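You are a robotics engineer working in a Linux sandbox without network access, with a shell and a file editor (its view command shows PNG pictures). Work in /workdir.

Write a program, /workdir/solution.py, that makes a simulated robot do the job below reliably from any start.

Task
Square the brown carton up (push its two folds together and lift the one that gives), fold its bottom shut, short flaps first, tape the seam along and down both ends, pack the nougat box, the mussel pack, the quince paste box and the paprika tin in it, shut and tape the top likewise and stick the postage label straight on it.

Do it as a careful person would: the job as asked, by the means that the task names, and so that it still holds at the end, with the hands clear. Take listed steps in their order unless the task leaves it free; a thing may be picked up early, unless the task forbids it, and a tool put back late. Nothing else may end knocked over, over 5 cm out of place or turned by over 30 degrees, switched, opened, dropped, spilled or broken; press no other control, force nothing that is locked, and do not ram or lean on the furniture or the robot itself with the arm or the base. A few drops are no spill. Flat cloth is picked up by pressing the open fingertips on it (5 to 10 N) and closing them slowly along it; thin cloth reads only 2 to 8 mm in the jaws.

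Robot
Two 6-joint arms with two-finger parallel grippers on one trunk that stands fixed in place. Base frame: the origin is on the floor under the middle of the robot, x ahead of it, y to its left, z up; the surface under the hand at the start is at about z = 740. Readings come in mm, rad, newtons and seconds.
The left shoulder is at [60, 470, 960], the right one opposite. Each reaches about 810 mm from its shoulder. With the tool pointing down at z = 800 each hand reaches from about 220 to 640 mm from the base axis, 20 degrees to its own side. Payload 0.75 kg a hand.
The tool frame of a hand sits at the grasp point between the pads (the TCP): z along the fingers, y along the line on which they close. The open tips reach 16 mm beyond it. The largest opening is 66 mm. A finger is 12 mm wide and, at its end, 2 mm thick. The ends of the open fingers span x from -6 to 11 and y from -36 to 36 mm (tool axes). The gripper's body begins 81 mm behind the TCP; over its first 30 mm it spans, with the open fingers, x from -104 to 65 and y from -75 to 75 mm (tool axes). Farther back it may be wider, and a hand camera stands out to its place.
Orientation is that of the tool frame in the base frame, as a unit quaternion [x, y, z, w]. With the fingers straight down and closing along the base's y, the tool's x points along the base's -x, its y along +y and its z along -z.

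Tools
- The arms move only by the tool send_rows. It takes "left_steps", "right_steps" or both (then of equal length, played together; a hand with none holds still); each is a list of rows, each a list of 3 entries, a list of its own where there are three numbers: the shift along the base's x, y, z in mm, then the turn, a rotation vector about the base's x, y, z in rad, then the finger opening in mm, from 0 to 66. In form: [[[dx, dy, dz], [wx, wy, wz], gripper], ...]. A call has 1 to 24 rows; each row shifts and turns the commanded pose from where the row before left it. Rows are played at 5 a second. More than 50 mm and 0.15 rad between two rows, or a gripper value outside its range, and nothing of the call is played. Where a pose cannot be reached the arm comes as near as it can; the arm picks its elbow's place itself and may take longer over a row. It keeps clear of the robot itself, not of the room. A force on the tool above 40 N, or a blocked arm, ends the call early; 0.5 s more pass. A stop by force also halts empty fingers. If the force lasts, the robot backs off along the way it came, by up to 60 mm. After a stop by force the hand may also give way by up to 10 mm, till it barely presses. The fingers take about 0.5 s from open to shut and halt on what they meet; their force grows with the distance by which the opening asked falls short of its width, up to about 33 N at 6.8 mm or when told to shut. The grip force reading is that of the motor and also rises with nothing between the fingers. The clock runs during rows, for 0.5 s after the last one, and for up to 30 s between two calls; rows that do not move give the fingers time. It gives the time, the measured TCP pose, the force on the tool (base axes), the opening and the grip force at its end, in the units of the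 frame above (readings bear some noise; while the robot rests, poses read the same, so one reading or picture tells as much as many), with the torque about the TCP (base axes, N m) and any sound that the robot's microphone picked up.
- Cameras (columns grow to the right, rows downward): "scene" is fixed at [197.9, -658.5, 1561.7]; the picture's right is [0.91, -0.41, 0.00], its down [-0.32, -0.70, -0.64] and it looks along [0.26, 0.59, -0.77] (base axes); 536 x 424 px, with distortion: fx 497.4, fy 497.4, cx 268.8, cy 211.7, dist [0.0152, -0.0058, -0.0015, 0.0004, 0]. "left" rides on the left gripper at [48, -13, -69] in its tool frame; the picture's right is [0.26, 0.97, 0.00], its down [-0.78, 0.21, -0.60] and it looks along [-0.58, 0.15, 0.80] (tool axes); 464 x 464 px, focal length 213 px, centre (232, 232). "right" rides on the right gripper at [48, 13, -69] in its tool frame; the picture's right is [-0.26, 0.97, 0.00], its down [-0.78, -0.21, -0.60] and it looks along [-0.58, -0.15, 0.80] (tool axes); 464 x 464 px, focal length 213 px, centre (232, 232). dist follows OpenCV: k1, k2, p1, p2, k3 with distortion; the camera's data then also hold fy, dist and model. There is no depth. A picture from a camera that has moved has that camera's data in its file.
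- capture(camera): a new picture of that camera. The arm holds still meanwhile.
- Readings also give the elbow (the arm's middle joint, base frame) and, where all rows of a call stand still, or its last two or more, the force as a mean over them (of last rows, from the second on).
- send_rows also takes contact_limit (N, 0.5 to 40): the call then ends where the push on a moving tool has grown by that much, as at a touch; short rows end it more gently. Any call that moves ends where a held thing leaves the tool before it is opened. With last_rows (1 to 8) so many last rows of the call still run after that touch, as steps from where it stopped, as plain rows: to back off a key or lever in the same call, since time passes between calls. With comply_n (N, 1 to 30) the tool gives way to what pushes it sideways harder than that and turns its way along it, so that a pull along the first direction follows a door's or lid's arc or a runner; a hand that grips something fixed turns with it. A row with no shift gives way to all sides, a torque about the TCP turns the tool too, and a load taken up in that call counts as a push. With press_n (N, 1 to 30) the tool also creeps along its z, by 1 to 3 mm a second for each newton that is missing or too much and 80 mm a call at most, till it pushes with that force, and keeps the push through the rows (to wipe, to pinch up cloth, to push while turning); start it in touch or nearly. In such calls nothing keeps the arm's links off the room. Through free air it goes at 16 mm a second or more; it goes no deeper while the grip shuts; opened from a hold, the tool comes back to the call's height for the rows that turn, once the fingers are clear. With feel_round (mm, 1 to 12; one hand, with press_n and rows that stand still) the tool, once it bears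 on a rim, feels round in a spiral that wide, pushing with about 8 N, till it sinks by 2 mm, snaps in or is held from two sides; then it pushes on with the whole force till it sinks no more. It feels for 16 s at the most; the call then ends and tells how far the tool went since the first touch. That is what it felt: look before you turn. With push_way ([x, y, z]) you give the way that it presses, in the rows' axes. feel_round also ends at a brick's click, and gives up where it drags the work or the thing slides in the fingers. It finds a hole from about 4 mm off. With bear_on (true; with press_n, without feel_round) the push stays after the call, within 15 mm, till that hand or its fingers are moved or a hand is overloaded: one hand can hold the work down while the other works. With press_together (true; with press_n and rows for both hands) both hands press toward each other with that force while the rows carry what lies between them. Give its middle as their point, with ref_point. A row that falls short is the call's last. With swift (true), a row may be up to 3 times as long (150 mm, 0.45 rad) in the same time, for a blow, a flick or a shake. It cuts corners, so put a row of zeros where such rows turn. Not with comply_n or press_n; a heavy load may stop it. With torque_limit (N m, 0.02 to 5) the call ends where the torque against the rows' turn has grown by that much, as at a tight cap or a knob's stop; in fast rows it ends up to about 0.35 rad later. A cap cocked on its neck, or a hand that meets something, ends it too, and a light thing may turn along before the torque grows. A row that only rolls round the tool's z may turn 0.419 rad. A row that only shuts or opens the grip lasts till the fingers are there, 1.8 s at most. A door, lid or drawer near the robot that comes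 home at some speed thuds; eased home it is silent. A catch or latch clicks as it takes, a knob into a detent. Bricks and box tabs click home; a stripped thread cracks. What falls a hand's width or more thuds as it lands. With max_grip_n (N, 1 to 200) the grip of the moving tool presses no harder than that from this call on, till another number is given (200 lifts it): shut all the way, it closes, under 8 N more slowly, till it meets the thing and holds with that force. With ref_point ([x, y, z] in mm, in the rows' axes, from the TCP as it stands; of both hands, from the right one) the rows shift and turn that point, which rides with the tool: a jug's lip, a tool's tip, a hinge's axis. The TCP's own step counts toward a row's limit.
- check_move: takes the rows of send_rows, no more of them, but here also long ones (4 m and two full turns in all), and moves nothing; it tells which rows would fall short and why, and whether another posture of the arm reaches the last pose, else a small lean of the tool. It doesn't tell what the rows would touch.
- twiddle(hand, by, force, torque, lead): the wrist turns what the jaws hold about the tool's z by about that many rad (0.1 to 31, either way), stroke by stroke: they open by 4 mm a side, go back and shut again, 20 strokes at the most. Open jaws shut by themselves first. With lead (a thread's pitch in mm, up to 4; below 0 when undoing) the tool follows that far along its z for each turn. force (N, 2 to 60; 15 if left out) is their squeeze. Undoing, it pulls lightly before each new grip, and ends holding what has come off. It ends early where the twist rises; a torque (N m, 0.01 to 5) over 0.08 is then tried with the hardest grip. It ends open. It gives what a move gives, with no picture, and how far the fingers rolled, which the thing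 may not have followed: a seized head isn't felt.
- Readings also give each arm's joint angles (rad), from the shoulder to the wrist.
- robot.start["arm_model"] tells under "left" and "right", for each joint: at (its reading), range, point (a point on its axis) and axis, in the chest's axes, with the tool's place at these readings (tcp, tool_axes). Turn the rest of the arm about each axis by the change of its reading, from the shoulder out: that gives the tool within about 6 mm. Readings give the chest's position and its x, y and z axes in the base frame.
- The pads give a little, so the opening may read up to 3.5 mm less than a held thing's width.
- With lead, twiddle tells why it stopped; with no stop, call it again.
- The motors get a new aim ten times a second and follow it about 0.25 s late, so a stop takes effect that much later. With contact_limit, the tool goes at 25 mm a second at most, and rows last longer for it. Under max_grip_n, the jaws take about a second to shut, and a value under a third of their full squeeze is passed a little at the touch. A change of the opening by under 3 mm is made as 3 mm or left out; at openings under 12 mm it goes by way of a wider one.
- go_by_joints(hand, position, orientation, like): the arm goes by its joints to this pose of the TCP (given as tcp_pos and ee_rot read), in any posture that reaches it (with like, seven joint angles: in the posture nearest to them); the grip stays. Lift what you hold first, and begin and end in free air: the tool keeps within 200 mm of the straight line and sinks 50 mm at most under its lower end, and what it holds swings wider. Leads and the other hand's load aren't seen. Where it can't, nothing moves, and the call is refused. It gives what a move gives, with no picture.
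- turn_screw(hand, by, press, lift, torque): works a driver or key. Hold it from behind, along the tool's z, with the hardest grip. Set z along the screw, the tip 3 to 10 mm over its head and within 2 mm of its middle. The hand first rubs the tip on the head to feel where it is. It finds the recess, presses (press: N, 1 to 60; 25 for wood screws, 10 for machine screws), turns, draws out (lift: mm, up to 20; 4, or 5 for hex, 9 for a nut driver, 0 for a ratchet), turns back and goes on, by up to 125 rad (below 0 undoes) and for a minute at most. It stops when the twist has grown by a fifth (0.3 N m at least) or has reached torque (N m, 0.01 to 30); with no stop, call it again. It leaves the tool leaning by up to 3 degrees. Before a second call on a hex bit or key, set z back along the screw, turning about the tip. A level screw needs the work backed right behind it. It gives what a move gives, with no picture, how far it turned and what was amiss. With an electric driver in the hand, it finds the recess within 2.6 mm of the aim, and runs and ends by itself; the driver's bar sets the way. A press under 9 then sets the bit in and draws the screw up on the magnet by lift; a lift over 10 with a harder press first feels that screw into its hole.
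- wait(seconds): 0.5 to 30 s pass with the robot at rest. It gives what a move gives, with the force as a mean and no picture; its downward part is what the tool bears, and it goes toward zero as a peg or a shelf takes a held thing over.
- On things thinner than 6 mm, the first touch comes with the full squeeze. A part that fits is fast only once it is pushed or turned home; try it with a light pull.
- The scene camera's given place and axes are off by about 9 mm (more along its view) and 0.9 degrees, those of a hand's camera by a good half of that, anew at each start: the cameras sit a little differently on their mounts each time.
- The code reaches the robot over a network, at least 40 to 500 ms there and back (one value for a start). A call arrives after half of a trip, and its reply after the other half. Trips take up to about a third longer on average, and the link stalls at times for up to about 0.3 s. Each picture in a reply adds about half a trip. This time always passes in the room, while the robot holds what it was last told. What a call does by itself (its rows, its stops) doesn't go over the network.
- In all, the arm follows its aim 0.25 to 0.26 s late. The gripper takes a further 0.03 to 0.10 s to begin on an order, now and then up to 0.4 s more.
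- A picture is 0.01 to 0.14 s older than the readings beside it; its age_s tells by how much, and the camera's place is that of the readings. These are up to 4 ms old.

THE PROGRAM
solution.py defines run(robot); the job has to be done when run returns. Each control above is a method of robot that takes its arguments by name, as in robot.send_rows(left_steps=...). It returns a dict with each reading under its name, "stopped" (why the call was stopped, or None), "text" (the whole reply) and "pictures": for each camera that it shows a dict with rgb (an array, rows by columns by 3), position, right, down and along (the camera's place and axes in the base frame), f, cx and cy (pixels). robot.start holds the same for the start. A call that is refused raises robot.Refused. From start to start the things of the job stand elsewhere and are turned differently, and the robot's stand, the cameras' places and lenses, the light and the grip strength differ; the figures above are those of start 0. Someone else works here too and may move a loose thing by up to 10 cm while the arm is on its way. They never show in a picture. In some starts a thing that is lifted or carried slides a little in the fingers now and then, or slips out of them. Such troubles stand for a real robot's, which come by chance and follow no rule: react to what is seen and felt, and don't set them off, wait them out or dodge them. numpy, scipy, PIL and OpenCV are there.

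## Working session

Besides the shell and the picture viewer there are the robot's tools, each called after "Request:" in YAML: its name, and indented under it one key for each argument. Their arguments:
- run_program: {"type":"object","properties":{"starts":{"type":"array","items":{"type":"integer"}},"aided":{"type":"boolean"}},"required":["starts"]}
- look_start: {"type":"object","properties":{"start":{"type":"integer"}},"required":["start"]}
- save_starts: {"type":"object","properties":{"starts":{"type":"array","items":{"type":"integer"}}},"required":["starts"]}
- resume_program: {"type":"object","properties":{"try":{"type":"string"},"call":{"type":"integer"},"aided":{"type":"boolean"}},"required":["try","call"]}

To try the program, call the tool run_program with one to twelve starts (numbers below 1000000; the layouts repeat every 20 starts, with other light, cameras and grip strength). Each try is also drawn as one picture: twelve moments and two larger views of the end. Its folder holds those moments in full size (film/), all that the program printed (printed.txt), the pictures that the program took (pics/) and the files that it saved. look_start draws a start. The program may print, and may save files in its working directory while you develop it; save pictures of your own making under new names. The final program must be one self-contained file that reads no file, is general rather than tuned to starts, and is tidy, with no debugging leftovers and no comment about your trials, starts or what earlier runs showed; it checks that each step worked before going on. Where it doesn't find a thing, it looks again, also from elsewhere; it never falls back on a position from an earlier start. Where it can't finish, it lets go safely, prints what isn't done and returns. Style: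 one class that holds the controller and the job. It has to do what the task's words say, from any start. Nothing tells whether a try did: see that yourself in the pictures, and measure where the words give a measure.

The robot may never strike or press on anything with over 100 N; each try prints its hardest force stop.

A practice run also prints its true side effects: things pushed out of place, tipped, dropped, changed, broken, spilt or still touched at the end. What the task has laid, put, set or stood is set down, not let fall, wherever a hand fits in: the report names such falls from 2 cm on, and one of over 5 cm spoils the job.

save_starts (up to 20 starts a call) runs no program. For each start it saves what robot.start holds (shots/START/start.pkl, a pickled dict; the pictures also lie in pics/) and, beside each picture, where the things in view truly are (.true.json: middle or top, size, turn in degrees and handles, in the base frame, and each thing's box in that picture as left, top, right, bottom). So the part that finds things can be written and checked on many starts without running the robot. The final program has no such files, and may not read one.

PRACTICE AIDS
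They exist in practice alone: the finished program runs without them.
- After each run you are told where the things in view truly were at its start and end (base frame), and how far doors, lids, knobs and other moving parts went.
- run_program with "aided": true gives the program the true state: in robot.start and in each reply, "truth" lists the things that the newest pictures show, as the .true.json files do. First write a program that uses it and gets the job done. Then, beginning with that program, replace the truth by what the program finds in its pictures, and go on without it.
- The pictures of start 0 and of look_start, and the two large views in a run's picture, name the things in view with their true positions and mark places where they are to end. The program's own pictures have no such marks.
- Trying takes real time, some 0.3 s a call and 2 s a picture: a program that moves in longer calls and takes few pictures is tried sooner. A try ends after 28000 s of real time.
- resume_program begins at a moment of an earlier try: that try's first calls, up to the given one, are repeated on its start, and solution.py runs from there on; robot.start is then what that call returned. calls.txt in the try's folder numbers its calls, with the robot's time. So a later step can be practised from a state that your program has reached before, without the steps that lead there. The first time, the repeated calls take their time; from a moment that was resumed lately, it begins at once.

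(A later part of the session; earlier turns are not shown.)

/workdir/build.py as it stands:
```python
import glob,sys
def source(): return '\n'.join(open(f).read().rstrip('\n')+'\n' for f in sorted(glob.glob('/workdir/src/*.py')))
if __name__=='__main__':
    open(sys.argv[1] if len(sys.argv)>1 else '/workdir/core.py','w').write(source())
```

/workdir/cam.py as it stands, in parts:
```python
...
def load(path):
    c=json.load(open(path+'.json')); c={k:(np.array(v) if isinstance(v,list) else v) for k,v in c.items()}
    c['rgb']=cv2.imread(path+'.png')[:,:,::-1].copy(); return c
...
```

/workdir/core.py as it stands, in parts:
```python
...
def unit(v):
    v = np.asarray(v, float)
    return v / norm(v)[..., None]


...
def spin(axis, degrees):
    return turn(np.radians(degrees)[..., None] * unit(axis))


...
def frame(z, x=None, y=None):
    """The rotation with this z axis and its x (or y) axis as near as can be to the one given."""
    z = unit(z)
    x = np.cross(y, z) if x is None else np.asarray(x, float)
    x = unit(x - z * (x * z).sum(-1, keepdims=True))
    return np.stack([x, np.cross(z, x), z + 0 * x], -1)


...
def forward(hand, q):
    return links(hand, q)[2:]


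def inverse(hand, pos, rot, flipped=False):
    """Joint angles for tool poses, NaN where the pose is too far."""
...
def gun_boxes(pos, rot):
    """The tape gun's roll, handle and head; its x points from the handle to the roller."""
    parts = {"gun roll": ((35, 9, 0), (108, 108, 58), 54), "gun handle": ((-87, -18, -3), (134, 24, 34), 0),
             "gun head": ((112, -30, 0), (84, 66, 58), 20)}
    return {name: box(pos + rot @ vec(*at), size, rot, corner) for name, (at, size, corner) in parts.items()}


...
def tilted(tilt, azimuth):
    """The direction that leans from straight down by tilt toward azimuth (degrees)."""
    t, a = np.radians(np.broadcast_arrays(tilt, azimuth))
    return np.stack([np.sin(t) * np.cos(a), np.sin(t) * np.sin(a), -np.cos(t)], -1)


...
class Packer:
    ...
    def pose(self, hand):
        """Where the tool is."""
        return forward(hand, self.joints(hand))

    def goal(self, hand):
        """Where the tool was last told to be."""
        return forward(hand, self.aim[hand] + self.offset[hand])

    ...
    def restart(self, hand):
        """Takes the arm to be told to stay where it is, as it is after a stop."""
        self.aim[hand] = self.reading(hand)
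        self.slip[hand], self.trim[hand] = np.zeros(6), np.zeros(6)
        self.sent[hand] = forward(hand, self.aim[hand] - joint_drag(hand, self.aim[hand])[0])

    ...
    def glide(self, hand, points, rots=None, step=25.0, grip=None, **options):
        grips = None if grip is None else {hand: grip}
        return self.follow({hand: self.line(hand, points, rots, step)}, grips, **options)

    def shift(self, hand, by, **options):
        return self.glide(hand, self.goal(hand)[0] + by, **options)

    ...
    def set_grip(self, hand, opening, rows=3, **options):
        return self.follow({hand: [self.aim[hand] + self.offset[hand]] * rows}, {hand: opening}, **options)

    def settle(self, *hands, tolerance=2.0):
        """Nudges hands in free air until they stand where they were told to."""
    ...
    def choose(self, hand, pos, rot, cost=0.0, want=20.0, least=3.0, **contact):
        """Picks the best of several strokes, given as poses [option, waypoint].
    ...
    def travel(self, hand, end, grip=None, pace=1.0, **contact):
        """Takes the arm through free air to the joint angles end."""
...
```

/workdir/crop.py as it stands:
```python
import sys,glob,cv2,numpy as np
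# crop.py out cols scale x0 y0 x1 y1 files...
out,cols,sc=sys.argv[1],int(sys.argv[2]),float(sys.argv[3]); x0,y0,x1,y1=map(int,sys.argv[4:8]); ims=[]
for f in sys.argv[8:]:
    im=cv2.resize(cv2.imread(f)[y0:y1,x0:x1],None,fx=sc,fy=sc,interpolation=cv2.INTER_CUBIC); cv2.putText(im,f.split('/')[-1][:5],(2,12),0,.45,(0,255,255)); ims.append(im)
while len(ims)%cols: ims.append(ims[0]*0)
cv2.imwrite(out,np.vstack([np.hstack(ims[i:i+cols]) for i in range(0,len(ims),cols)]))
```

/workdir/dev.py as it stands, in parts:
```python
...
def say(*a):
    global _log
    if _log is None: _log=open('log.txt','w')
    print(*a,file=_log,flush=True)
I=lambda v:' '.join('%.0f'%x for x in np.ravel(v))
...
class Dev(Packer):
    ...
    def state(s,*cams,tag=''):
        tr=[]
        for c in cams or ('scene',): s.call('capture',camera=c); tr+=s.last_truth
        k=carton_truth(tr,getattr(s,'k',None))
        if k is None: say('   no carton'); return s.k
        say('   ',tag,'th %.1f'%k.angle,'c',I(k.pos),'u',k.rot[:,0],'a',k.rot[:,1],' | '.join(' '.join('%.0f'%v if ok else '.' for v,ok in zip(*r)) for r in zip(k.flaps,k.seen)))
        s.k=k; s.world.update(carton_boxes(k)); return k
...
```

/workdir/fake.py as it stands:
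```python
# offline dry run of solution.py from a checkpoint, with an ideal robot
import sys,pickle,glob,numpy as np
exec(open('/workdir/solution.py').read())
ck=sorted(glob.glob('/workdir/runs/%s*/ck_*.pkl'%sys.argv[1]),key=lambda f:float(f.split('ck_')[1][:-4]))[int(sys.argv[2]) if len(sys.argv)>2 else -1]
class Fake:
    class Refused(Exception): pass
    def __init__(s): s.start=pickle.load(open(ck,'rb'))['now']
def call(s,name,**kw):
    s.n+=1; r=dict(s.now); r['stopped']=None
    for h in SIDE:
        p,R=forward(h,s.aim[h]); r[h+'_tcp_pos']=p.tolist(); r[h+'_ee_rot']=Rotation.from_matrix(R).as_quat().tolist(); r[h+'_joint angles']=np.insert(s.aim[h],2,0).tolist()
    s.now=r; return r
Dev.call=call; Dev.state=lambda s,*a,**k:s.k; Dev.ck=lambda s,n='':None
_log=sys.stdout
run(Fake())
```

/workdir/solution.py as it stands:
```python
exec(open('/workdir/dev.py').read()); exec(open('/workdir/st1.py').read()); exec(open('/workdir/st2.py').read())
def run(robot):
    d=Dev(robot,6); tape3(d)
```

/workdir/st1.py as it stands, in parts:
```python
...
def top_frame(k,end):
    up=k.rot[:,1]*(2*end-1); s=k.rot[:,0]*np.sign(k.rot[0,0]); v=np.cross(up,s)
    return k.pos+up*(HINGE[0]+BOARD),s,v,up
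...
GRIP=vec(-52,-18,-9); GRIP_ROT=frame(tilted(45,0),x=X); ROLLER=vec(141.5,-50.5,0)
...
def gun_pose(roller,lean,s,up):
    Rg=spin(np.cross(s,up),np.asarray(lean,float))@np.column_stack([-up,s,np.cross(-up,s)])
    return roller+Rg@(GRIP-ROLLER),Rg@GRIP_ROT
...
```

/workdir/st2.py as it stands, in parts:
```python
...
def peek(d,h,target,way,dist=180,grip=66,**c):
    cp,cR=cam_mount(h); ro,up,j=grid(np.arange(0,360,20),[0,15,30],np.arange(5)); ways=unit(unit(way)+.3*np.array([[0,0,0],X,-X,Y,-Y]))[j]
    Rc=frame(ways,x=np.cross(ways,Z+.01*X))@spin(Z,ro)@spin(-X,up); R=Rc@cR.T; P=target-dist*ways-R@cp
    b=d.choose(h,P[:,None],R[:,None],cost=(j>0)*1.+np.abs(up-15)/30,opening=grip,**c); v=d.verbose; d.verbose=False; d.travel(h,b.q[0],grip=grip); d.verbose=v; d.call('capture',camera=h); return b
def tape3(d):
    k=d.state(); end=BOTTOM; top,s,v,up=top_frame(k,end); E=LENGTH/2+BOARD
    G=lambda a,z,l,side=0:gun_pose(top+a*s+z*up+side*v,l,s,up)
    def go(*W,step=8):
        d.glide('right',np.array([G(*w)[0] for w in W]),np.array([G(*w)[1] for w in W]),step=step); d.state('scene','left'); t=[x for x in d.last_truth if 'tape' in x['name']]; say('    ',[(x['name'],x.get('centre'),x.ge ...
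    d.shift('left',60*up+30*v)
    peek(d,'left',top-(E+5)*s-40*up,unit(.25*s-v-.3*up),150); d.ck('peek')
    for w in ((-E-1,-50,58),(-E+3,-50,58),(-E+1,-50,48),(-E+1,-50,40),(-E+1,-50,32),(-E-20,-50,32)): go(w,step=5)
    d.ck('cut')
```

View /workdir/v/a.png

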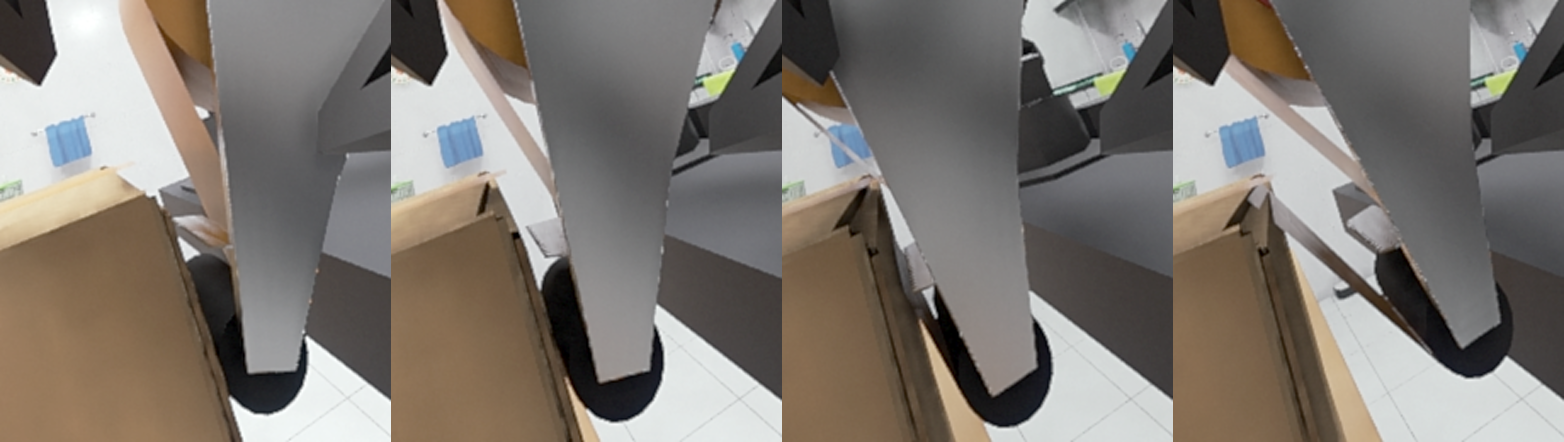

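```bash
cd /workdir && python3 - <<'EOF'
exec(open('/workdir/dev.py').read()); exec(open('/workdir/st1.py').read())
for f in sorted(glob.glob('runs/05[789]*/ck_*.pkl')+glob.glob('runs/060*/ck_*.pkl')):
    D=pickle.load(open(f,'rb')); now=D['now']; t=D['truth'].get('red tape gun')
    p=np.array(now['right_tcp_pos']); R=Rotation.from_quat(now['right_ee_rot']).as_matrix(); q=inverse('right',p,R,now['right_joint angles'][5]<0)+D['offset']['right']; p,R=forward('right',q)
    Rg=R@GRIP_ROT.T; print(f[5:],I((np.array(t['centre'])-p)@Rg+GRIP),t['yaw'],{k:v for k,v in t.items() if k not in('name','centre','yaw','box')})
EOF
```

```text
057_start6/ck_234.00.pkl 227 81 190 0.0 {'size': [307.0, 125.0, 58.0], 'tilt': 0, 'foot_top_z': [748.0, 806.0], 'handles': [[365.0, -495.0, 777.0]]}
057_start6/ck_251.70.pkl 6 -2 -113 0.0 {'size': [307.0, 125.0, 58.0], 'tilt': 0, 'foot_top_z': [748.0, 806.0], 'handles': [[365.0, -495.0, 777.0]]}
058_start6/ck_275.40.pkl -4 -2 -1 90.0 {'size': [307.0, 125.0, 58.0], 'tilt': 95, 'foot_top_z': [850.0, 1161.0], 'handles': [[538.0, -175.0, 1099.0]]}
058_start6/ck_280.20.pkl -4 -1 -1 71.0 {'size': [307.0, 125.0, 58.0], 'tilt': 95, 'foot_top_z': [850.0, 1164.0], 'handles': [[521.0, -174.0, 1100.0]]}
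059_start6/ck_288.80.pkl -6 -0 -3 11.0 {'size': [307.0, 125.0, 58.0], 'tilt': 94, 'foot_top_z': [907.0, 1239.0], 'handles': [[373.0, -161.0, 1159.0]]}
059_start6/ck_301.10.pkl -10 2 -5 -1.0 {'size': [307.0, 125.0, 58.0], 'tilt': 91, 'foot_top_z': [907.0, 1173.0], 'handles': [[87.0, -134.0, 1073.0]]}
059_start6/ck_305.90.pkl -12 2 -7 -1.0 {'size': [307.0, 125.0, 58.0], 'tilt': 92, 'foot_top_z': [844.0, 1117.0], 'handles': [[69.0, -133.0, 1017.0]]}
060_start6/ck_314.30.pkl -10 1 -6 -1.0 {'size': [307.0, 125.0, 58.0], 'tilt': 92, 'foot_top_z': [841.0, 1115.0], 'handles': [[70.0, -134.0, 1015.0]]}
060_start6/ck_325.50.pkl -9 -0 -5 1.0 {'size': [307.0, 125.0, 58.0], 'tilt': 92, 'foot_top_z': [844.0, 1174.0], 'handles': [[144.0, -139.0, 1080.0]]}
```

```bash
cd /workdir && cat >> st2.py <<'EOF'
def tape4(d):
    k=d.state(); end=BOTTOM; top,s,v,up=top_frame(k,end); E=LENGTH/2+BOARD; h='right'
    G=lambda a,z,l,side=0:gun_pose(top+a*s+z*up+side*v,l,s,up)
    def at():
        p,R=d.pose(h); r=p+R@GRIP_ROT.T@(ROLLER-GRIP)-top; return r@s,r@up,r@v
    def go(*W,step=8,press=None,way=None,cams=('scene',)):
        o={} if press is None else dict(press_n=press,push_way=way.tolist()); t=d.now['t']
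        d.glide(h,np.array([G(*w)[0] for w in W]),np.array([G(*w)[1] for w in W]),step=step,**o); say('  roller',I(at()),'dt %.1f'%(d.now['t']-t),[ (k,v) for k,v in d.now.items() if 'press' in k or 'push' in k or 'crep' in k])
        if press: d.restart(h)
        d.state(*cams)
    go((E+20,-50,0),step=2,press=2,way=-s); say(d.now['text'][:300]); a=at()[0]
    go((a,0,0),press=2,way=-s); a=at()[0]
    go((a-3,8,3),(a-20,14,8)); z=at()[1]
    go((a-24,z,8),step=2,press=6,way=-up); z=at()[1]
    go((30,z,15),press=6,way=-up); z=at()[1]
    pl,Rl=d.goal('left'); d.glide('left',[pl+22*up,pl+22*up+70*v,pl+70*v],step=12); d.state()
    go((-10,z,28),(-40,z,42),(-E+8,z,58),press=6,way=-up,step=14); z=at()[1]; d.ck('top')
    go((-E-12,z-3,58),(-E-16,z-20,58)); a,z,_=at()
    go((a,z-4,58),step=2,press=2,way=s); a=at()[0]
    go((a,-50,58),press=2,way=s); a=at()[0]; d.ck('down')
    for l in (45,35,25): go((a,-50,l),press=3,way=s); a=at()[0]
    go((a-25,-50,25)); d.shift('left',60*up+30*v); peek(d,'left',top-(E+5)*s-40*up,unit(.5*s-v-.3*up),150); d.ck('cut')
EOF
sed -i 's/tape3(d)/tape4(d)/' solution.py; python3 fake.py 058 0 | cut -c1-100 | tail -8
```

```text
[229]  r 166 -130 1041 e -0 -0 0 F 20 7 -0 gap 21.7
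  roller -125 -50 0 dt 0.0 []
[230]  r 198 -133 1053 e 0 0 -0 F 20 7 -0 gap 21.7
  roller -125 -50 0 dt 0.0 []
[231]  r 173 -131 1053 e 0 -0 0 F 20 7 -0 gap 21.7
  roller -150 -50 -0 dt 0.0 []
[232]  l 339 -59 969 e -0 -0 -0 F -2 3 8 gap 0.0
   tight: carton wall 1 5 @0 (-8 38 -4); carton wall 0 6 @0 (-8 38 -4)
```

Request:
resume_program:
  try: "runs/058_start6"
  call: 217
  aided: true

```text
start 6: the program ran to its end; ended at 315 s after 36 calls; force stops 0; side effects: pc gun is still touched; picture: runs/061_start6/film.png
truly, at the start (base frame, mm): brown carton middle [431.0, -128.0, 742.0], turned -90.0 degrees; nougat box middle [572.0, 200.0, 759.0], turned 87.0 degrees; brown carton inside top [388.0, -128.0, 816.0], turned -90.0 degrees; mussel pack middle [486.0, 193.0, 762.0], turned 82.0 degrees; quince paste box middle [398.0, 326.0, 766.0], turned 81.0 degrees; paprika tin middle [518.0, 315.0, 781.0], turned 91.0 degrees; postage label middle [372.0, 203.0, 823.0], turned 85.0 degrees; label feeder middle [346.0, 206.0, 785.0], turned 85.0 degrees; brown carton left bottom flap middle [349.0, -95.0, 748.0], turned to 0.0 degrees (shut 90.0, open 0.0); brown carton front bottom flap middle [345.0, -128.0, 742.0], turned to 0.0 degrees (shut 90.0, open 0.0); brown carton left wall middle [431.0, -95.0, 748.0], turned to 2.0 degrees (shut 90.0, open 0.0); parcel board middle [451.0, 246.0, 744.0], turned 85.0 degrees; brown carton left top flap middle [512.0, -95.0, 748.0], turned to 0.0 degrees (shut 90.0, open 0.0); brown carton back bottom flap middle [346.0, -273.0, 751.0], turned to 0.0 degrees (shut 90.0, open 0.0); brown carton front top flap middle [516.0, -128.0, 742.0], turned to 0.0 degrees (shut 90.0, open 0.0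); brown carton back wall middle [431.0, -273.0, 751.0], turned to 178.0 degrees (shut 90.0, open 0.0)
truly, at the end (base frame, mm): brown carton middle [383.0, -82.0, 861.0], turned 176.0 degrees; nougat box middle [572.0, 200.0, 759.0], turned 87.0 degrees; brown carton inside top [377.0, -156.0, 904.0], turned 176.0 degrees; mussel pack middle [486.0, 193.0, 762.0], turned 82.0 degrees; quince paste box middle [398.0, 326.0, 766.0], turned 81.0 degrees; paprika tin middle [518.0, 315.0, 781.0], turned 91.0 degrees; postage label middle [372.0, 203.0, 823.0], turned 85.0 degrees; red tape gun middle [214.0, -138.0, 1020.0], turned 5.0 degrees; brown carton right wall middle [271.0, -148.0, 861.0], turned to 89.7 degrees (shut 90.0, open 0.0); brown carton right bottom flap middle [307.0, -151.0, 908.0], turned to 87.3 degrees (shut 90.0, open 0.0); brown carton front bottom flap middle [381.0, -113.0, 930.0], turned to 56.4 degrees (shut 90.0, open 0.0); brown carton right top flap middle [270.0, -148.0, 780.0], turned to -1.2 degrees (shut 90.0, open 0.0); brown carton front top flap middle [383.0, -83.0, 776.0], turned to 0.9 degrees (shut 90.0, open 0.0); brown carton back bottom flap middle [374.0, -201.0, 932.0], turned to 52.8 degrees (shut 90.0, open 0.0); brown carton back wall middle [372.0, -230.0, 861.0], turned to 90.3 degrees (shut 90.0, open 0.0); brown carton left bottom flap middle [447.0, -161.0, 907.0], turned to 87.5 degrees (shut 90.0, open 0.0)
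truly, parts that move: brown carton left bottom flap turns from 90 (shut) to 0 (open) degrees: 0 at the start, 0 to 90 on the way, 87.5 at the end; brown carton front bottom flap turns from 90 (shut) to 0 (open) degrees: 0 at the start, 0 to 90.3 on the way, 56.4 at the end; brown carton left wall turns from 90 (shut) to 0 (open) degrees: 2 at the start, 2 to 92.4 on the way, 92.4 at the end; brown carton left top flap turns from 90 (shut) to 0 (open) degrees: 0 at the start, -1.3 to 0 on the way, -1.2 at the end; brown carton back bottom flap turns from 90 (shut) to 0 (open) degrees: 0 at the start, 0 to 90.3 on the way, 52.8 at the end; brown carton front top flap turns from 90 (shut) to 0 (open) degrees: 0 at the start, 0 to 0.9 on the way, 0.9 at the end; brown carton back wall turns from 90 (shut) to 0 (open) degrees: 178 at the start, 87.5 to 178 on the way, 90.3 at the end; brown carton right bottom flap turns from 90 (shut) to 0 (open) degrees: 89.6 at the start, 87.3 to 90 on the way, 87.3 at the end
CK top 233
CK down 240
CK cut 253
```

```bash
cd /workdir && cat runs/061*/log.txt | cut -c1-300 | sed 's/ u \[.*//'; python3 crop.py v/a.png 4 1 0 0 464 424 $(ls runs/061*/pics/*.png | tail -4)
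```

```text
loaded /workdir/runs/058_start6/ck_275.40.pkl
     th 92.4 c 374 -155 861
[219]  r 533 -157 1055 e -3 1 -2 F 21 7 -0 gap 21.7
  roller 125 -52 2 dt 1.1 []
     th 92.4 c 374 -155 861
t: 276.5
left_tcp_pos: [336.1, -157.3, 923.1]
left_ee_rot: [-0.603, 0.612, -0.351, -0.372]
left_force: [-2.2, 4.1, 9.2]
left_moment: [-0.05, 0.02, -0.04]
left_finger_gap: 0.0
left_grasp_force: 25.3
left_joint angles: [1.012, 0.785, 0.0, 1.168, 1.237, 0.548, 1.667]
left_elbow: [195.0, 253.7, 1130.1]

[221]  r 529 -160 1097 e -3 -2 -10 F 1 -1 -10 gap 21.7
  roller 122 -10 -4 dt 2.1 []
     th 92.4 c 374 -155 861
[223]  r 478 -153 1134 e -4 2 10 F 17 6 2 gap 21.7
  roller 99 24 2 dt 2.5 []
     th 92.4 c 374 -155 861
[225]  r 474 -152 1130 e -4 2 -4 F 18 7 2 gap 21.7
  roller 96 20 1 dt 1.9 []
     th 92.4 c 374 -155 861
[227]  r 379 -149 1112 e -6 -2 -17 F 10 4 4 gap 21.7
  roller 31 4 3 dt 3.1 []
     th 92.4 c 374 -155 861
[229]  l 338 -89 921 e 2 -1 12 F 1 1 11 gap 0.0
     th 92.4 c 374 -155 861
[231]  r 122 -127 1041 e -5 1 -7 F 1 2 5 gap 22.0
  roller -103 0 3 dt 4.7 []
     th 92.4 c 374 -158 861
CK top call 233 t 294.8
[234]  r 104 -129 1012 e 0 -3 -12 F 2 1 0 gap 21.7
  roller -128 -36 -10 dt 1.6 []
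     th 92.4 c 374 -157 861
[236]  r 112 -130 993 e 12 -5 -11 F -2 -1 2 gap 21.7
  roller -119 -54 -10 dt 2.9 []
     th 92.4 c 374 -157 861
[238]  r 109 -127 988 e 0 -1 -6 F -1 1 0 gap 21.7
  roller -119 -56 -1 dt 0.9 []
     th 92.4 c 374 -157 861
CK down call 240 t 301.3
[241]  r 146 -129 1016 e 4 -0 -8 F -3 2 -11 gap 22.0
  roller -115 -57 -1 dt 2.0 []
     th 92.5 c 374 -157 861
[243]  r 171 -129 1046 e -4 2 5 F -3 2 -10 gap 22.0
  roller -120 -45 3 dt 1.7 []
     th 92.5 c 373 -157 861
[245]  r 203 -133 1062 e 0 -0 9 F -8 -7 -8 gap 22.0
  roller -121 -41 5 dt 1.7 []
     th 92.5 c 374 -156 861
[247]  r 181 -131 1055 e 5 0 2 F 2 2 -0 gap 22.0
  roller -138 -47 -0 dt 1.5 []
     th 92.5 c 374 -156 861
[249]  l 341 -58 967 e 2 1 -2 F 8 -11 -4 gap 0.0
   tight: carton wall 0 9 @0 (-4 34 15); carton wall 1 11 @0 (4 34 15)
CK cut call 253 t 314.7
```

View /workdir/v/a.png

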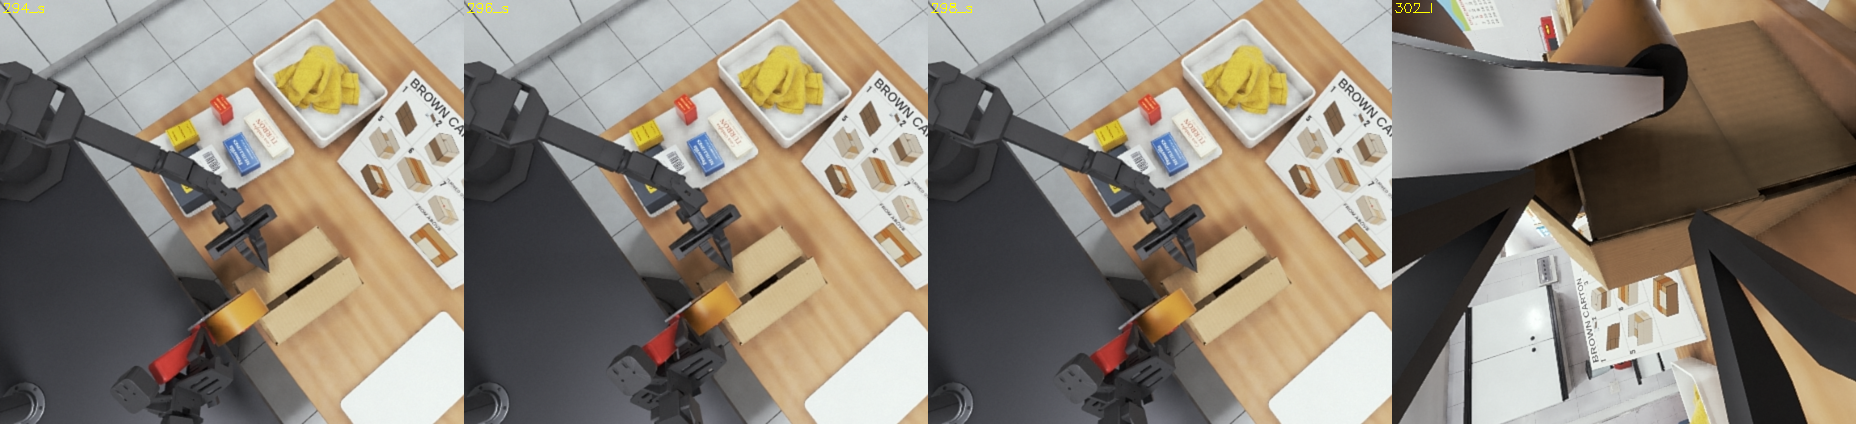

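```bash
cd /workdir && cat >> st2.py <<'EOF'
def tape5(d):
    k=d.state(); end=BOTTOM; top,s,v,up=top_frame(k,end); E=LENGTH/2+BOARD; h='right'
    G=lambda a,z,l,side=0:gun_pose(top+a*s+z*up+side*v,l,s,up)
    def go(*W,step=8,cams=('scene',)):
        d.glide(h,np.array([G(*w)[0] for w in W]),np.array([G(*w)[1] for w in W]),step=step)
        d.state(*cams); t=d.truth['red tape gun']; p,R=d.pose(h); Rg=R@GRIP_ROT.T; say('    gun',I((np.array(t['centre'])-p)@Rg+GRIP),'|',I((np.array(t['handles'][0])-p)@Rg+GRIP),d.now['right_moment'])
    d.shift('left',-5*up)
    go((-E+6,2,58),(-E+6,-10,58)); go((-E+7,-50,58)); d.ck('down')
    for l in (48,38,28,20): go((-E+5,-46,l))
    go((-E-25,-46,20)); d.shift('left',60*up+30*v); peek(d,'left',top-(E+5)*s-40*up,unit(.4*s-v-.3*up),170); d.ck('cut')
EOF
sed -i 's/tape4(d)/tape5(d)/' solution.py; python3 fake.py 059 1 | cut -c1-100 | tail -8
```

```text
    gun -53 -19 -5 | -134 -69 0 [0.0, -0.08, 0.23]
[245]  r 209 -134 1053 e -0 0 -0 F 3 -1 2 gap 21.7
    gun -55 -53 -5 | -126 -116 0 [0.0, -0.08, 0.23]
[246]  r 235 -136 1060 e -0 -0 -0 F 3 -1 2 gap 21.7
    gun -53 -80 -5 | -115 -153 0 [0.0, -0.08, 0.23]
[247]  r 205 -133 1060 e 0 0 0 F 3 -1 2 gap 21.7
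    gun -43 -52 -5 | -104 -124 0 [0.0, -0.08, 0.23]
[248]  l 339 -59 963 e 0 -0 0 F 0 -2 11 gap 0.0
```

Request:
resume_program:
  try: "runs/059_start6"
  call: 239
  aided: true

```text
start 6: the program ran to its end; ended at 326 s after 22 calls; force stops 0; side effects: pc gun is still touched; picture: runs/062_start6/film.png
truly, at the start (base frame, mm): brown carton middle [431.0, -128.0, 742.0], turned -90.0 degrees; nougat box middle [572.0, 200.0, 759.0], turned 87.0 degrees; brown carton inside top [388.0, -128.0, 816.0], turned -90.0 degrees; mussel pack middle [486.0, 193.0, 762.0], turned 82.0 degrees; quince paste box middle [398.0, 326.0, 766.0], turned 81.0 degrees; paprika tin middle [518.0, 315.0, 781.0], turned 91.0 degrees; postage label middle [372.0, 203.0, 823.0], turned 85.0 degrees; label feeder middle [346.0, 206.0, 785.0], turned 85.0 degrees; brown carton left bottom flap middle [349.0, -95.0, 748.0], turned to 0.0 degrees (shut 90.0, open 0.0); brown carton front bottom flap middle [345.0, -128.0, 742.0], turned to 0.0 degrees (shut 90.0, open 0.0); brown carton left wall middle [431.0, -95.0, 748.0], turned to 2.0 degrees (shut 90.0, open 0.0); parcel board middle [451.0, 246.0, 744.0], turned 85.0 degrees; brown carton left top flap middle [512.0, -95.0, 748.0], turned to 0.0 degrees (shut 90.0, open 0.0); brown carton back bottom flap middle [346.0, -273.0, 751.0], turned to 0.0 degrees (shut 90.0, open 0.0); brown carton front top flap middle [516.0, -128.0, 742.0], turned to 0.0 degrees (shut 90.0, open 0.0); brown carton back wall middle [431.0, -273.0, 751.0], turned to 178.0 degrees (shut 90.0, open 0.0)
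truly, at the end (base frame, mm): brown carton middle [375.0, -83.0, 861.0], turned 176.0 degrees; nougat box middle [572.0, 200.0, 759.0], turned 87.0 degrees; brown carton inside top [370.0, -157.0, 904.0], turned 176.0 degrees; mussel pack middle [486.0, 193.0, 762.0], turned 82.0 degrees; quince paste box middle [398.0, 326.0, 766.0], turned 81.0 degrees; paprika tin middle [518.0, 315.0, 781.0], turned 91.0 degrees; postage label middle [372.0, 203.0, 823.0], turned 85.0 degrees; red tape gun middle [251.0, -141.0, 1062.0], turned -6.0 degrees; brown carton right wall middle [267.0, -150.0, 861.0], turned to 92.4 degrees (shut 90.0, open 0.0); brown carton right bottom flap middle [303.0, -151.0, 906.0], turned to 90.1 degrees (shut 90.0, open 0.0); brown carton right top flap middle [266.0, -150.0, 780.0], turned to -1.2 degrees (shut 90.0, open 0.0); brown carton front bottom flap middle [373.0, -120.0, 909.0], turned to 90.4 degrees (shut 90.0, open 0.0); brown carton back bottom flap middle [373.0, -195.0, 909.0], turned to 90.3 degrees (shut 90.0, open 0.0); brown carton back wall middle [371.0, -232.0, 861.0], turned to 87.6 degrees (shut 90.0, open 0.0); brown carton left bottom flap middle [443.0, -164.0, 906.0], turned to 90.2 degrees (shut 90.0, open 0.0); brown carton left wall middle [480.0, -165.0, 861.0], turned to 92.4 degrees (shut 90.0, open 0.0)
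truly, parts that move: brown carton left bottom flap turns from 90 (shut) to 0 (open) degrees: 0 at the start, 0 to 90.2 on the way, 90.2 at the end; brown carton front bottom flap turns from 90 (shut) to 0 (open) degrees: 0 at the start, 0 to 90.4 on the way, 90.4 at the end; brown carton left wall turns from 90 (shut) to 0 (open) degrees: 2 at the start, 2 to 92.4 on the way, 92.4 at the end; brown carton left top flap turns from 90 (shut) to 0 (open) degrees: 0 at the start, 0 to 0 on the way, 0 at the end; brown carton back bottom flap turns from 90 (shut) to 0 (open) degrees: 0 at the start, 0 to 90.3 on the way, 90.3 at the end; brown carton front top flap turns from 90 (shut) to 0 (open) degrees: 0 at the start, 0 to 0 on the way, 0 at the end; brown carton back wall turns from 90 (shut) to 0 (open) degrees: 178 at the start, 87.6 to 178 on the way, 87.6 at the end; brown carton right bottom flap turns from 90 (shut) to 0 (open) degrees: 90 at the start, 90 to 90.1 on the way, 90.1 at the end
CK down 246
CK cut 261
```

```bash
cd /workdir && cat runs/062*/log.txt | cut -c1-300 | sed 's/ u \[.*//'; python3 crop.py v/a.png 4 .8 0 0 464 424 $(ls runs/062*/pics/*.png | tail -4)
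```

```text
loaded /workdir/runs/059_start6/ck_301.10.pkl
     th 92.4 c 373 -155 861
[241]  l 339 -91 921 e 3 -2 17 F -3 4 13 gap 0.0
[242]  r 123 -127 1036 e -2 1 3 F -2 -0 8 gap 22.0
     th 92.4 c 373 -155 861
    gun -11 3 -5 | -104 -18 -2 [-0.11, -0.92, -0.34]
  ! heard rip
[244]  r 125 -124 1000 e -1 3 7 F -0 3 13 gap 25.5
     th 92.4 c 374 -156 861
    gun -14 12 -5 | -103 -24 -5 [-0.14, -1.81, 0.24]
CK down call 246 t 306.3
  ! heard rip
[247]  r 149 -128 1031 e -0 2 10 F -2 2 0 gap 25.9
     th 92.4 c 373 -157 861
    gun -14 13 -4 | -103 -24 -4 [-0.07, -1.51, -0.17]
[249]  r 178 -130 1055 e 0 2 15 F -4 -1 5 gap 25.9
     th 92.4 c 373 -157 861
    gun -14 13 -3 | -101 -24 -4 [-0.39, -1.54, -0.26]
  ! heard rip
[251]  r 209 -132 1074 e 0 1 20 F -6 -5 13 gap 26.2
     th 92.4 c 373 -157 861
    gun -14 11 -3 | -102 -26 -3 [-0.3, -1.63, 0.02]
[253]  r 237 -134 1087 e 2 1 27 F -7 -6 14 gap 26.6
     th 92.4 c 373 -157 861
    gun -14 11 -3 | -101 -28 -4 [0.15, -1.66, -0.12]
  ! heard rip
[255]  r 209 -134 1082 e 4 -0 21 F 8 5 16 gap 27.3
     th 92.4 c 374 -157 861
    gun -16 11 -2 | -102 -29 -6 [-0.13, -1.95, 0.13]
[257]  l 339 -57 960 e 1 1 -3 F 7 -11 -5 gap 0.0
CK cut call 261 t 326.2
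```

View /workdir/v/a.png

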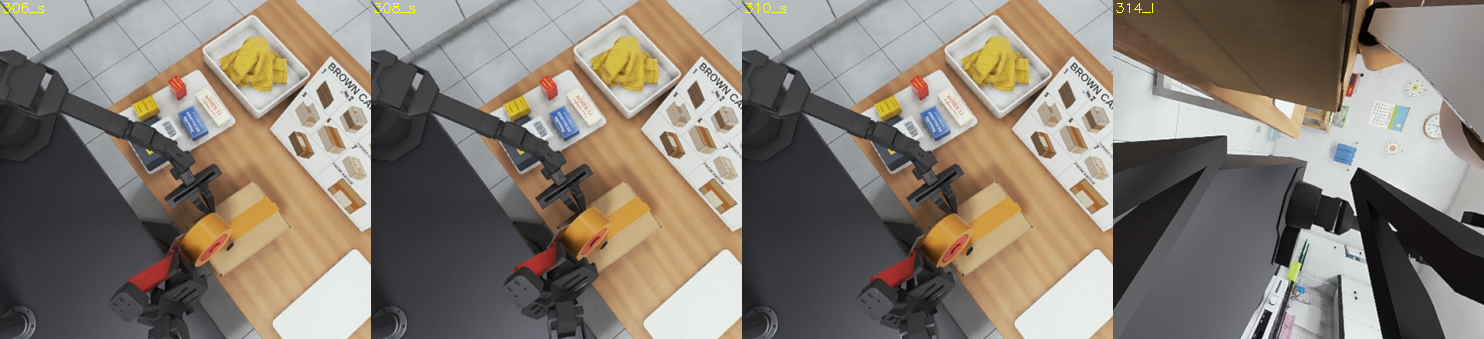

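```bash
cd /workdir && python3 - <<'EOF'
s=open('st2.py').read()
s=s.replace("go((-E+6,2,58),(-E+6,-10,58)); go((-E+7,-50,58)); d.ck('down')","go((-E-6,4,58),(-E-10,-4,58),(-E-8,-12,58)); go((-E+4,-14,58)); go((-E+5,-50,58)); d.ck('down')")
s=s.replace("for l in (48,38,28,20): go((-E+5,-46,l))","for l in (48,38,28): go((-E+5,-48,l))").replace("go((-E-25,-46,20))","go((-E-25,-48,28))")
open('st2.py','w').write(s)
EOF
python3 fake.py 059 1 | cut -c1-100 | tail -3
```

```text
[247]  r 179 -131 1051 e 0 -0 0 F 3 -1 2 gap 21.7
    gun -43 -26 -5 | -114 -89 0 [0.0, -0.08, 0.23]
[248]  l 339 -59 963 e 0 -0 0 F 0 -2 11 gap 0.0
```

Request:
resume_program:
  try: "runs/059_start6"
  call: 239
  aided: true

```text
start 6: the program ran to its end; ended at 322 s after 21 calls; force stops 0; side effects: pc gun is still touched; picture: runs/063_start6/film.png
truly, at the start (base frame, mm): brown carton middle [431.0, -128.0, 742.0], turned -90.0 degrees; nougat box middle [572.0, 200.0, 759.0], turned 87.0 degrees; brown carton inside top [388.0, -128.0, 816.0], turned -90.0 degrees; mussel pack middle [486.0, 193.0, 762.0], turned 82.0 degrees; quince paste box middle [398.0, 326.0, 766.0], turned 81.0 degrees; paprika tin middle [518.0, 315.0, 781.0], turned 91.0 degrees; postage label middle [372.0, 203.0, 823.0], turned 85.0 degrees; label feeder middle [346.0, 206.0, 785.0], turned 85.0 degrees; brown carton left bottom flap middle [349.0, -95.0, 748.0], turned to 0.0 degrees (shut 90.0, open 0.0); brown carton front bottom flap middle [345.0, -128.0, 742.0], turned to 0.0 degrees (shut 90.0, open 0.0); brown carton left wall middle [431.0, -95.0, 748.0], turned to 2.0 degrees (shut 90.0, open 0.0); parcel board middle [451.0, 246.0, 744.0], turned 85.0 degrees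; brown carton left top flap middle [512.0, -95.0, 748.0], turned to 0.0 degrees (shut 90.0, open 0.0); brown carton back bottom flap middle [346.0, -273.0, 751.0], turned to 0.0 degrees (shut 90.0, open 0.0); brown carton front top flap middle [516.0, -128.0, 742.0], turned to 0.0 degrees (shut 90.0, open 0.0); brown carton back wall middle [431.0, -273.0, 751.0], turned to 178.0 degrees (shut 90.0, open 0.0)
truly, at the end (base frame, mm): brown carton middle [376.0, -81.0, 861.0], turned 176.0 degrees; nougat box middle [572.0, 200.0, 759.0], turned 87.0 degrees; brown carton inside top [370.0, -155.0, 904.0], turned 176.0 degrees; mussel pack middle [486.0, 193.0, 762.0], turned 82.0 degrees; quince paste box middle [398.0, 326.0, 766.0], turned 81.0 degrees; paprika tin middle [518.0, 315.0, 781.0], turned 91.0 degrees; postage label middle [372.0, 203.0, 823.0], turned 85.0 degrees; red tape gun middle [211.0, -142.0, 1011.0], turned 0.0 degrees; brown carton right wall middle [267.0, -147.0, 861.0], turned to 92.4 degrees (shut 90.0, open 0.0); brown carton right bottom flap middle [304.0, -148.0, 906.0], turned to 89.9 degrees (shut 90.0, open 0.0); brown carton right top flap middle [266.0, -147.0, 780.0], turned to -1.2 degrees (shut 90.0, open 0.0); brown carton front bottom flap middle [373.0, -118.0, 910.0], turned to 89.7 degrees (shut 90.0, open 0.0); brown carton front top flap middle [376.0, -82.0, 776.0], turned to 1.6 degrees (shut 90.0, open 0.0); brown carton back bottom flap middle [374.0, -193.0, 909.0], turned to 90.3 degrees (shut 90.0, open 0.0); brown carton back wall middle [371.0, -229.0, 861.0], turned to 87.6 degrees (shut 90.0, open 0.0); brown carton left bottom flap middle [443.0, -162.0, 906.0], turned to 89.9 degrees (shut 90.0, open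 0.0)
truly, parts that move: brown carton left bottom flap turns from 90 (shut) to 0 (open) degrees: 0 at the start, 0 to 90 on the way, 89.9 at the end; brown carton front bottom flap turns from 90 (shut) to 0 (open) degrees: 0 at the start, 0 to 89.7 on the way, 89.7 at the end; brown carton left wall turns from 90 (shut) to 0 (open) degrees: 2 at the start, 2 to 92.4 on the way, 92.4 at the end; brown carton left top flap turns from 90 (shut) to 0 (open) degrees: 0 at the start, 0 to 0 on the way, 0 at the end; brown carton back bottom flap turns from 90 (shut) to 0 (open) degrees: 0 at the start, 0 to 90.3 on the way, 90.3 at the end; brown carton front top flap turns from 90 (shut) to 0 (open) degrees: 0 at the start, 0 to 1.6 on the way, 1.6 at the end; brown carton back wall turns from 90 (shut) to 0 (open) degrees: 178 at the start, 87.6 to 178 on the way, 87.6 at the end; brown carton right bottom flap turns from 90 (shut) to 0 (open) degrees: 90 at the start, 89.9 to 90 on the way, 89.9 at the end
CK down 248
CK cut 260
```

```bash
cd /workdir && cat runs/063*/log.txt | cut -c1-300 | sed 's/ u \[.*//'; python3 crop.py v/a.png 2 1 0 0 464 424 $(ls runs/063*/pics/*.png | tail -2)
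```

```text
loaded /workdir/runs/059_start6/ck_301.10.pkl
     th 92.4 c 374 -155 861
[241]  l 339 -91 921 e 3 -2 17 F -3 4 13 gap 0.0
[242]  r 111 -130 1025 e -1 -3 -6 F -2 -1 1 gap 21.7
     th 92.4 c 374 -155 861
    gun -10 1 -5 | -103 -17 -1 [0.01, 0.19, -0.35]
  ! heard rip
[244]  r 119 -128 1023 e -4 -0 -6 F -9 7 -4 gap 22.0
     th 92.4 c 374 -155 861
    gun -10 1 -5 | -104 -16 -1 [-0.06, 0.6, -0.39]
  ! heard rip
[246]  r 120 -129 990 e -4 -1 -4 F -7 -0 2 gap 22.0
     th 92.4 c 374 -155 861
    gun -10 0 -6 | -104 -16 -2 [-0.02, 0.56, -0.38]
CK down call 248 t 307.9
[249]  r 146 -130 1012 e -3 -1 -7 F -4 2 -12 gap 22.0
     th 92.4 c 374 -155 861
    gun -9 0 -6 | -103 -14 -0 [0.09, 0.36, -0.15]
  ! heard snap
[251]  r 172 -131 1032 e -5 0 -6 F -6 2 -9 gap 22.0
     th 92.4 c 373 -155 861
    gun -8 -1 -5 | -101 -14 -0 [-0.15, 0.66, -0.16]
[253]  r 203 -132 1048 e -5 2 -4 F -9 -5 -0 gap 22.4
     th 92.4 c 373 -155 861
    gun -7 -3 -4 | -102 -15 0 [-0.2, 0.75, -0.18]
[255]  r 179 -133 1044 e -0 -1 -7 F 6 10 -3 gap 22.4
     th 92.4 c 373 -155 861
    gun -8 -3 -4 | -102 -15 -1 [0.34, 0.23, 0.1]
[257]  l 339 -58 960 e 1 1 -3 F 7 -11 -5 gap 0.0
CK cut call 260 t 321.5
```

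View /workdir/v/a.png

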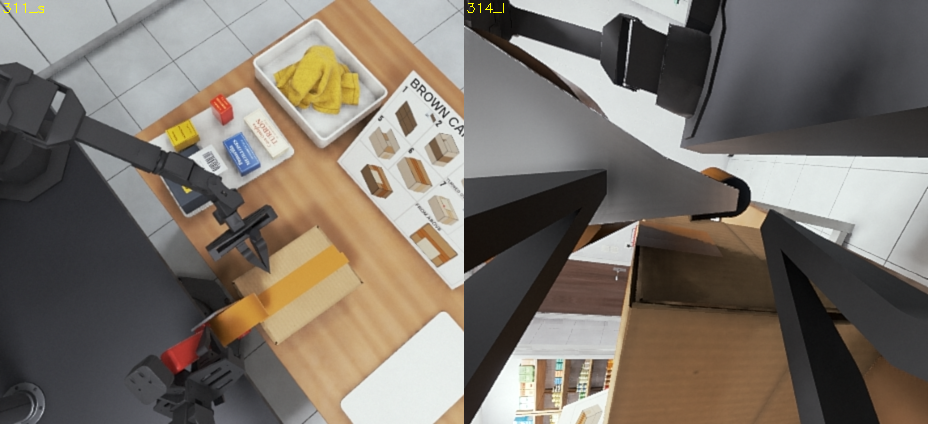

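```bash
cd /workdir && cat >> st2.py <<'EOF'
def gun_back(d,G=vec(459,-477,777),Rg=np.eye(3)):
    off=vec(0,2,-2,4,-4,6,-6); R=(spin(Z,off)@Rg@GRIP_ROT)[:,None]; P=G+Rg@GRIP; d.verbose=False
    b=d.choose('right',np.array([[P+100*Z,P+20*Z,P-3*Z]]),R,cost=np.abs(off)/2,opening=30,touch=('gun','table'),least=-20); say('gun yaw',off[b.index])
    d.travel('right',b.q[0],pace=.7); d.glide('right',b.pos[1]); d.settle('right'); d.verbose=True; d.glide('right',b.pos[2],step=6); d.set_grip('right',60,rows=4)
    d.load['right']=np.zeros((0,4)); d.world.update(gun_boxes(G,Rg)); d.glide('right',[P+vec(-10,0,40),P+vec(-20,0,110)])
def tape6(d):
    k=d.state(); top,s,v,up=top_frame(k,BOTTOM); E=LENGTH/2+BOARD; d.verbose=False
    d.travel('left',inverse('left',vec(380,150,1050),frame(tilted(20,-60),x=-X)))
    d.shift('right',vec(-10,0,100)); gun_back(d); d.state(); d.ck('gunback')
    peek(d,'right',top+E*s-20*up,unit(-s+.5*v-.7*up),170); peek(d,'right',top-E*s-20*up,unit(s+.5*v-.7*up),170)
EOF
sed -i 's/tape5(d)/tape6(d)/' solution.py; python3 fake.py 063 1 | cut -c1-100 | tail
```

```text
loaded /workdir/runs/063_start6/ck_321.50.pkl
gun yaw 2.0
[267]  r 407 -495 765 e 0 0 0 F 3 6 -4 gap 22.4
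[268]  r 407 -495 765 e 0 0 0 F 3 6 -4 gap 22.4
[269]  r 387 -495 878 e -0 -0 -0 F 3 6 -4 gap 22.4
```

Request:
resume_program:
  try: "runs/063_start6"
  call: 260
  aided: true

```text
start 6: the program ran to its end; ended at 362 s after 18 calls; force stops 0; side effects: none; picture: runs/064_start6/film.png
truly, at the start (base frame, mm): brown carton middle [431.0, -128.0, 742.0], turned -90.0 degrees; nougat box middle [572.0, 200.0, 759.0], turned 87.0 degrees; brown carton inside top [388.0, -128.0, 816.0], turned -90.0 degrees; mussel pack middle [486.0, 193.0, 762.0], turned 82.0 degrees; quince paste box middle [398.0, 326.0, 766.0], turned 81.0 degrees; paprika tin middle [518.0, 315.0, 781.0], turned 91.0 degrees; postage label middle [372.0, 203.0, 823.0], turned 85.0 degrees; label feeder middle [346.0, 206.0, 785.0], turned 85.0 degrees; brown carton left bottom flap middle [349.0, -95.0, 748.0], turned to 0.0 degrees (shut 90.0, open 0.0); brown carton front bottom flap middle [345.0, -128.0, 742.0], turned to 0.0 degrees (shut 90.0, open 0.0); brown carton left wall middle [431.0, -95.0, 748.0], turned to 2.0 degrees (shut 90.0, open 0.0); parcel board middle [451.0, 246.0, 744.0], turned 85.0 degrees; brown carton left top flap middle [512.0, -95.0, 748.0], turned to 0.0 degrees (shut 90.0, open 0.0); brown carton back bottom flap middle [346.0, -273.0, 751.0], turned to 0.0 degrees (shut 90.0, open 0.0); brown carton front top flap middle [516.0, -128.0, 742.0], turned to 0.0 degrees (shut 90.0, open 0.0); brown carton back wall middle [431.0, -273.0, 751.0], turned to 178.0 degrees (shut 90.0, open 0.0)
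truly, at the end (base frame, mm): brown carton middle [376.0, -81.0, 861.0], turned 176.0 degrees; nougat box middle [572.0, 200.0, 759.0], turned 87.0 degrees; brown carton inside top [370.0, -155.0, 904.0], turned 176.0 degrees; mussel pack middle [486.0, 193.0, 762.0], turned 82.0 degrees; quince paste box middle [398.0, 326.0, 766.0], turned 81.0 degrees; paprika tin middle [518.0, 315.0, 781.0], turned 91.0 degrees; postage label middle [372.0, 203.0, 823.0], turned 85.0 degrees; brown carton right wall middle [267.0, -147.0, 861.0], turned to 92.4 degrees (shut 90.0, open 0.0); brown carton right bottom flap middle [304.0, -148.0, 906.0], turned to 89.9 degrees (shut 90.0, open 0.0); brown carton back bottom flap middle [374.0, -193.0, 909.0], turned to 90.3 degrees (shut 90.0, open 0.0); brown carton front bottom flap middle [373.0, -118.0, 910.0], turned to 89.7 degrees (shut 90.0, open 0.0); brown carton right top flap middle [266.0, -147.0, 780.0], turned to -1.2 degrees (shut 90.0, open 0.0); brown carton back wall middle [371.0, -229.0, 861.0], turned to 87.6 degrees (shut 90.0, open 0.0); brown carton left bottom flap middle [443.0, -162.0, 906.0], turned to 89.9 degrees (shut 90.0, open 0.0); brown carton back top flap middle [371.0, -229.0, 776.0], turned to 0.7 degrees (shut 90.0, open 0.0); brown carton front top flap middle [376.0, -82.0, 776.0], turned to 1.6 degrees (shut 90.0, open 0.0)
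truly, parts that move: brown carton left bottom flap turns from 90 (shut) to 0 (open) degrees: 0 at the start, 0 to 90 on the way, 89.9 at the end; brown carton front bottom flap turns from 90 (shut) to 0 (open) degrees: 0 at the start, 0 to 89.7 on the way, 89.7 at the end; brown carton left wall turns from 90 (shut) to 0 (open) degrees: 2 at the start, 2 to 92.4 on the way, 92.4 at the end; brown carton left top flap turns from 90 (shut) to 0 (open) degrees: 0 at the start, -1.2 to 0 on the way, -1.2 at the end; brown carton back bottom flap turns from 90 (shut) to 0 (open) degrees: 0 at the start, 0 to 90.3 on the way, 90.3 at the end; brown carton front top flap turns from 90 (shut) to 0 (open) degrees: 0 at the start, 0 to 1.6 on the way, 1.6 at the end; brown carton back wall turns from 90 (shut) to 0 (open) degrees: 178 at the start, 87.6 to 178 on the way, 87.6 at the end; brown carton right bottom flap turns from 90 (shut) to 0 (open) degrees: 90 at the start, 89.9 to 90 on the way, 89.9 at the end
CK gunback 273
```

```bash
cd /workdir && cat runs/064*/log.txt | cut -c1-300 | sed 's/ u \[.*//'; python3 crop.py v/a.png 3 1 0 0 464 424 $(ls runs/064*/pics/*.png | tail -3)
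```

```text
loaded /workdir/runs/063_start6/ck_321.50.pkl
     th 92.4 c 373 -155 861
gun yaw 2.0
[269]  r 410 -497 768 e 3 -2 3 F -8 1 12 gap 22.0
[270]  r 410 -497 768 e 3 -2 3 F 1 -1 3 gap 59.8
[271]  r 387 -497 877 e 0 -2 -1 F -1 -2 -6 gap 59.8
     th 92.4 c 374 -155 861
CK gunback call 273 t 349.3
```

View /workdir/v/a.png

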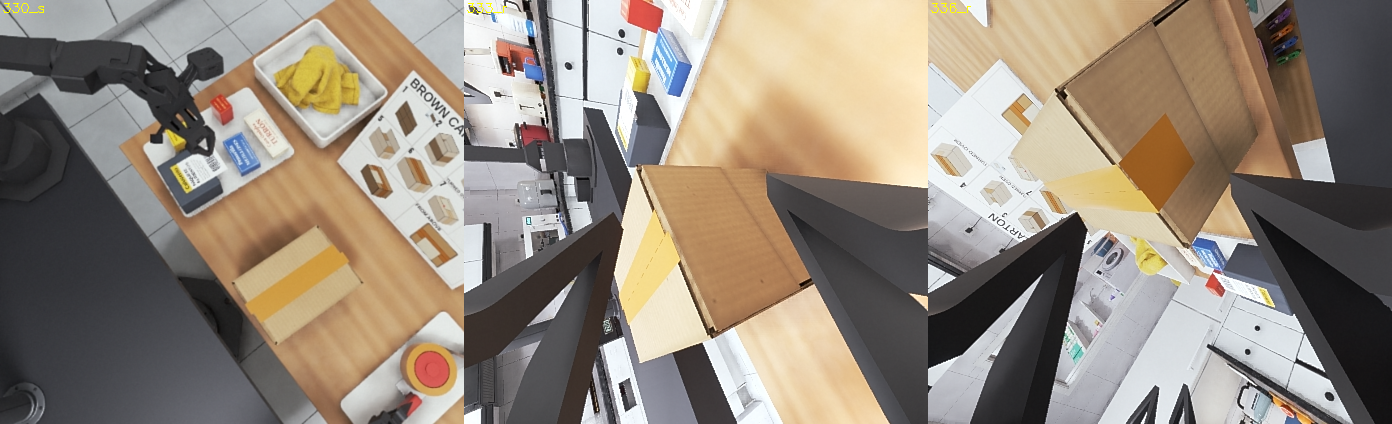

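```bash
cd /workdir && cat >> st2.py <<'EOF'
def tape7(d):
    k=d.state(); end=BOTTOM; top,s,v,up=top_frame(k,end); E=LENGTH/2+BOARD; h='right'
    G=lambda a,z,l,side=0:gun_pose(top+a*s+z*up+side*v,l,s,up)
    def go(*W,step=8,cams=('scene',)):
        d.glide(h,np.array([G(*w)[0] for w in W]),np.array([G(*w)[1] for w in W]),step=step)
        d.state(*cams); t=d.truth['red tape gun']; p,R=d.pose(h); Rg=R@GRIP_ROT.T; say('    gun',I((np.array(t['centre'])-p)@Rg+GRIP),'|',I((np.array(t['handles'][0])-p)@Rg+GRIP),d.now['right_moment'],t['centre'],t['handles'])
    d.shift('left',-5*up); go((E+20,-62,0))
    for a in (12,8,4,0,-4): go((E+a,-62,0),step=4)
    for z in (-45,-25,-5): go((E-2,z,0))
    d.ck('up')
EOF
sed -i 's/tape6(d)/tape7(d)/' solution.py; python3 fake.py 058 0 | cut -c1-100 | tail -3
```

```text
    gun 24 25 -1 | -69 8 8 [-0.23, 0.27, 0.18] [555.0, -168.0, 1006.0] [[538.0, -175.0, 1099.0]]
[227]  r 513 -157 1102 e 0 0 0 F 20 7 -0 gap 21.7
    gun 44 25 -1 | -49 8 8 [-0.23, 0.27, 0.18] [555.0, -168.0, 1006.0] [[538.0, -175.0, 1099.0]]
```

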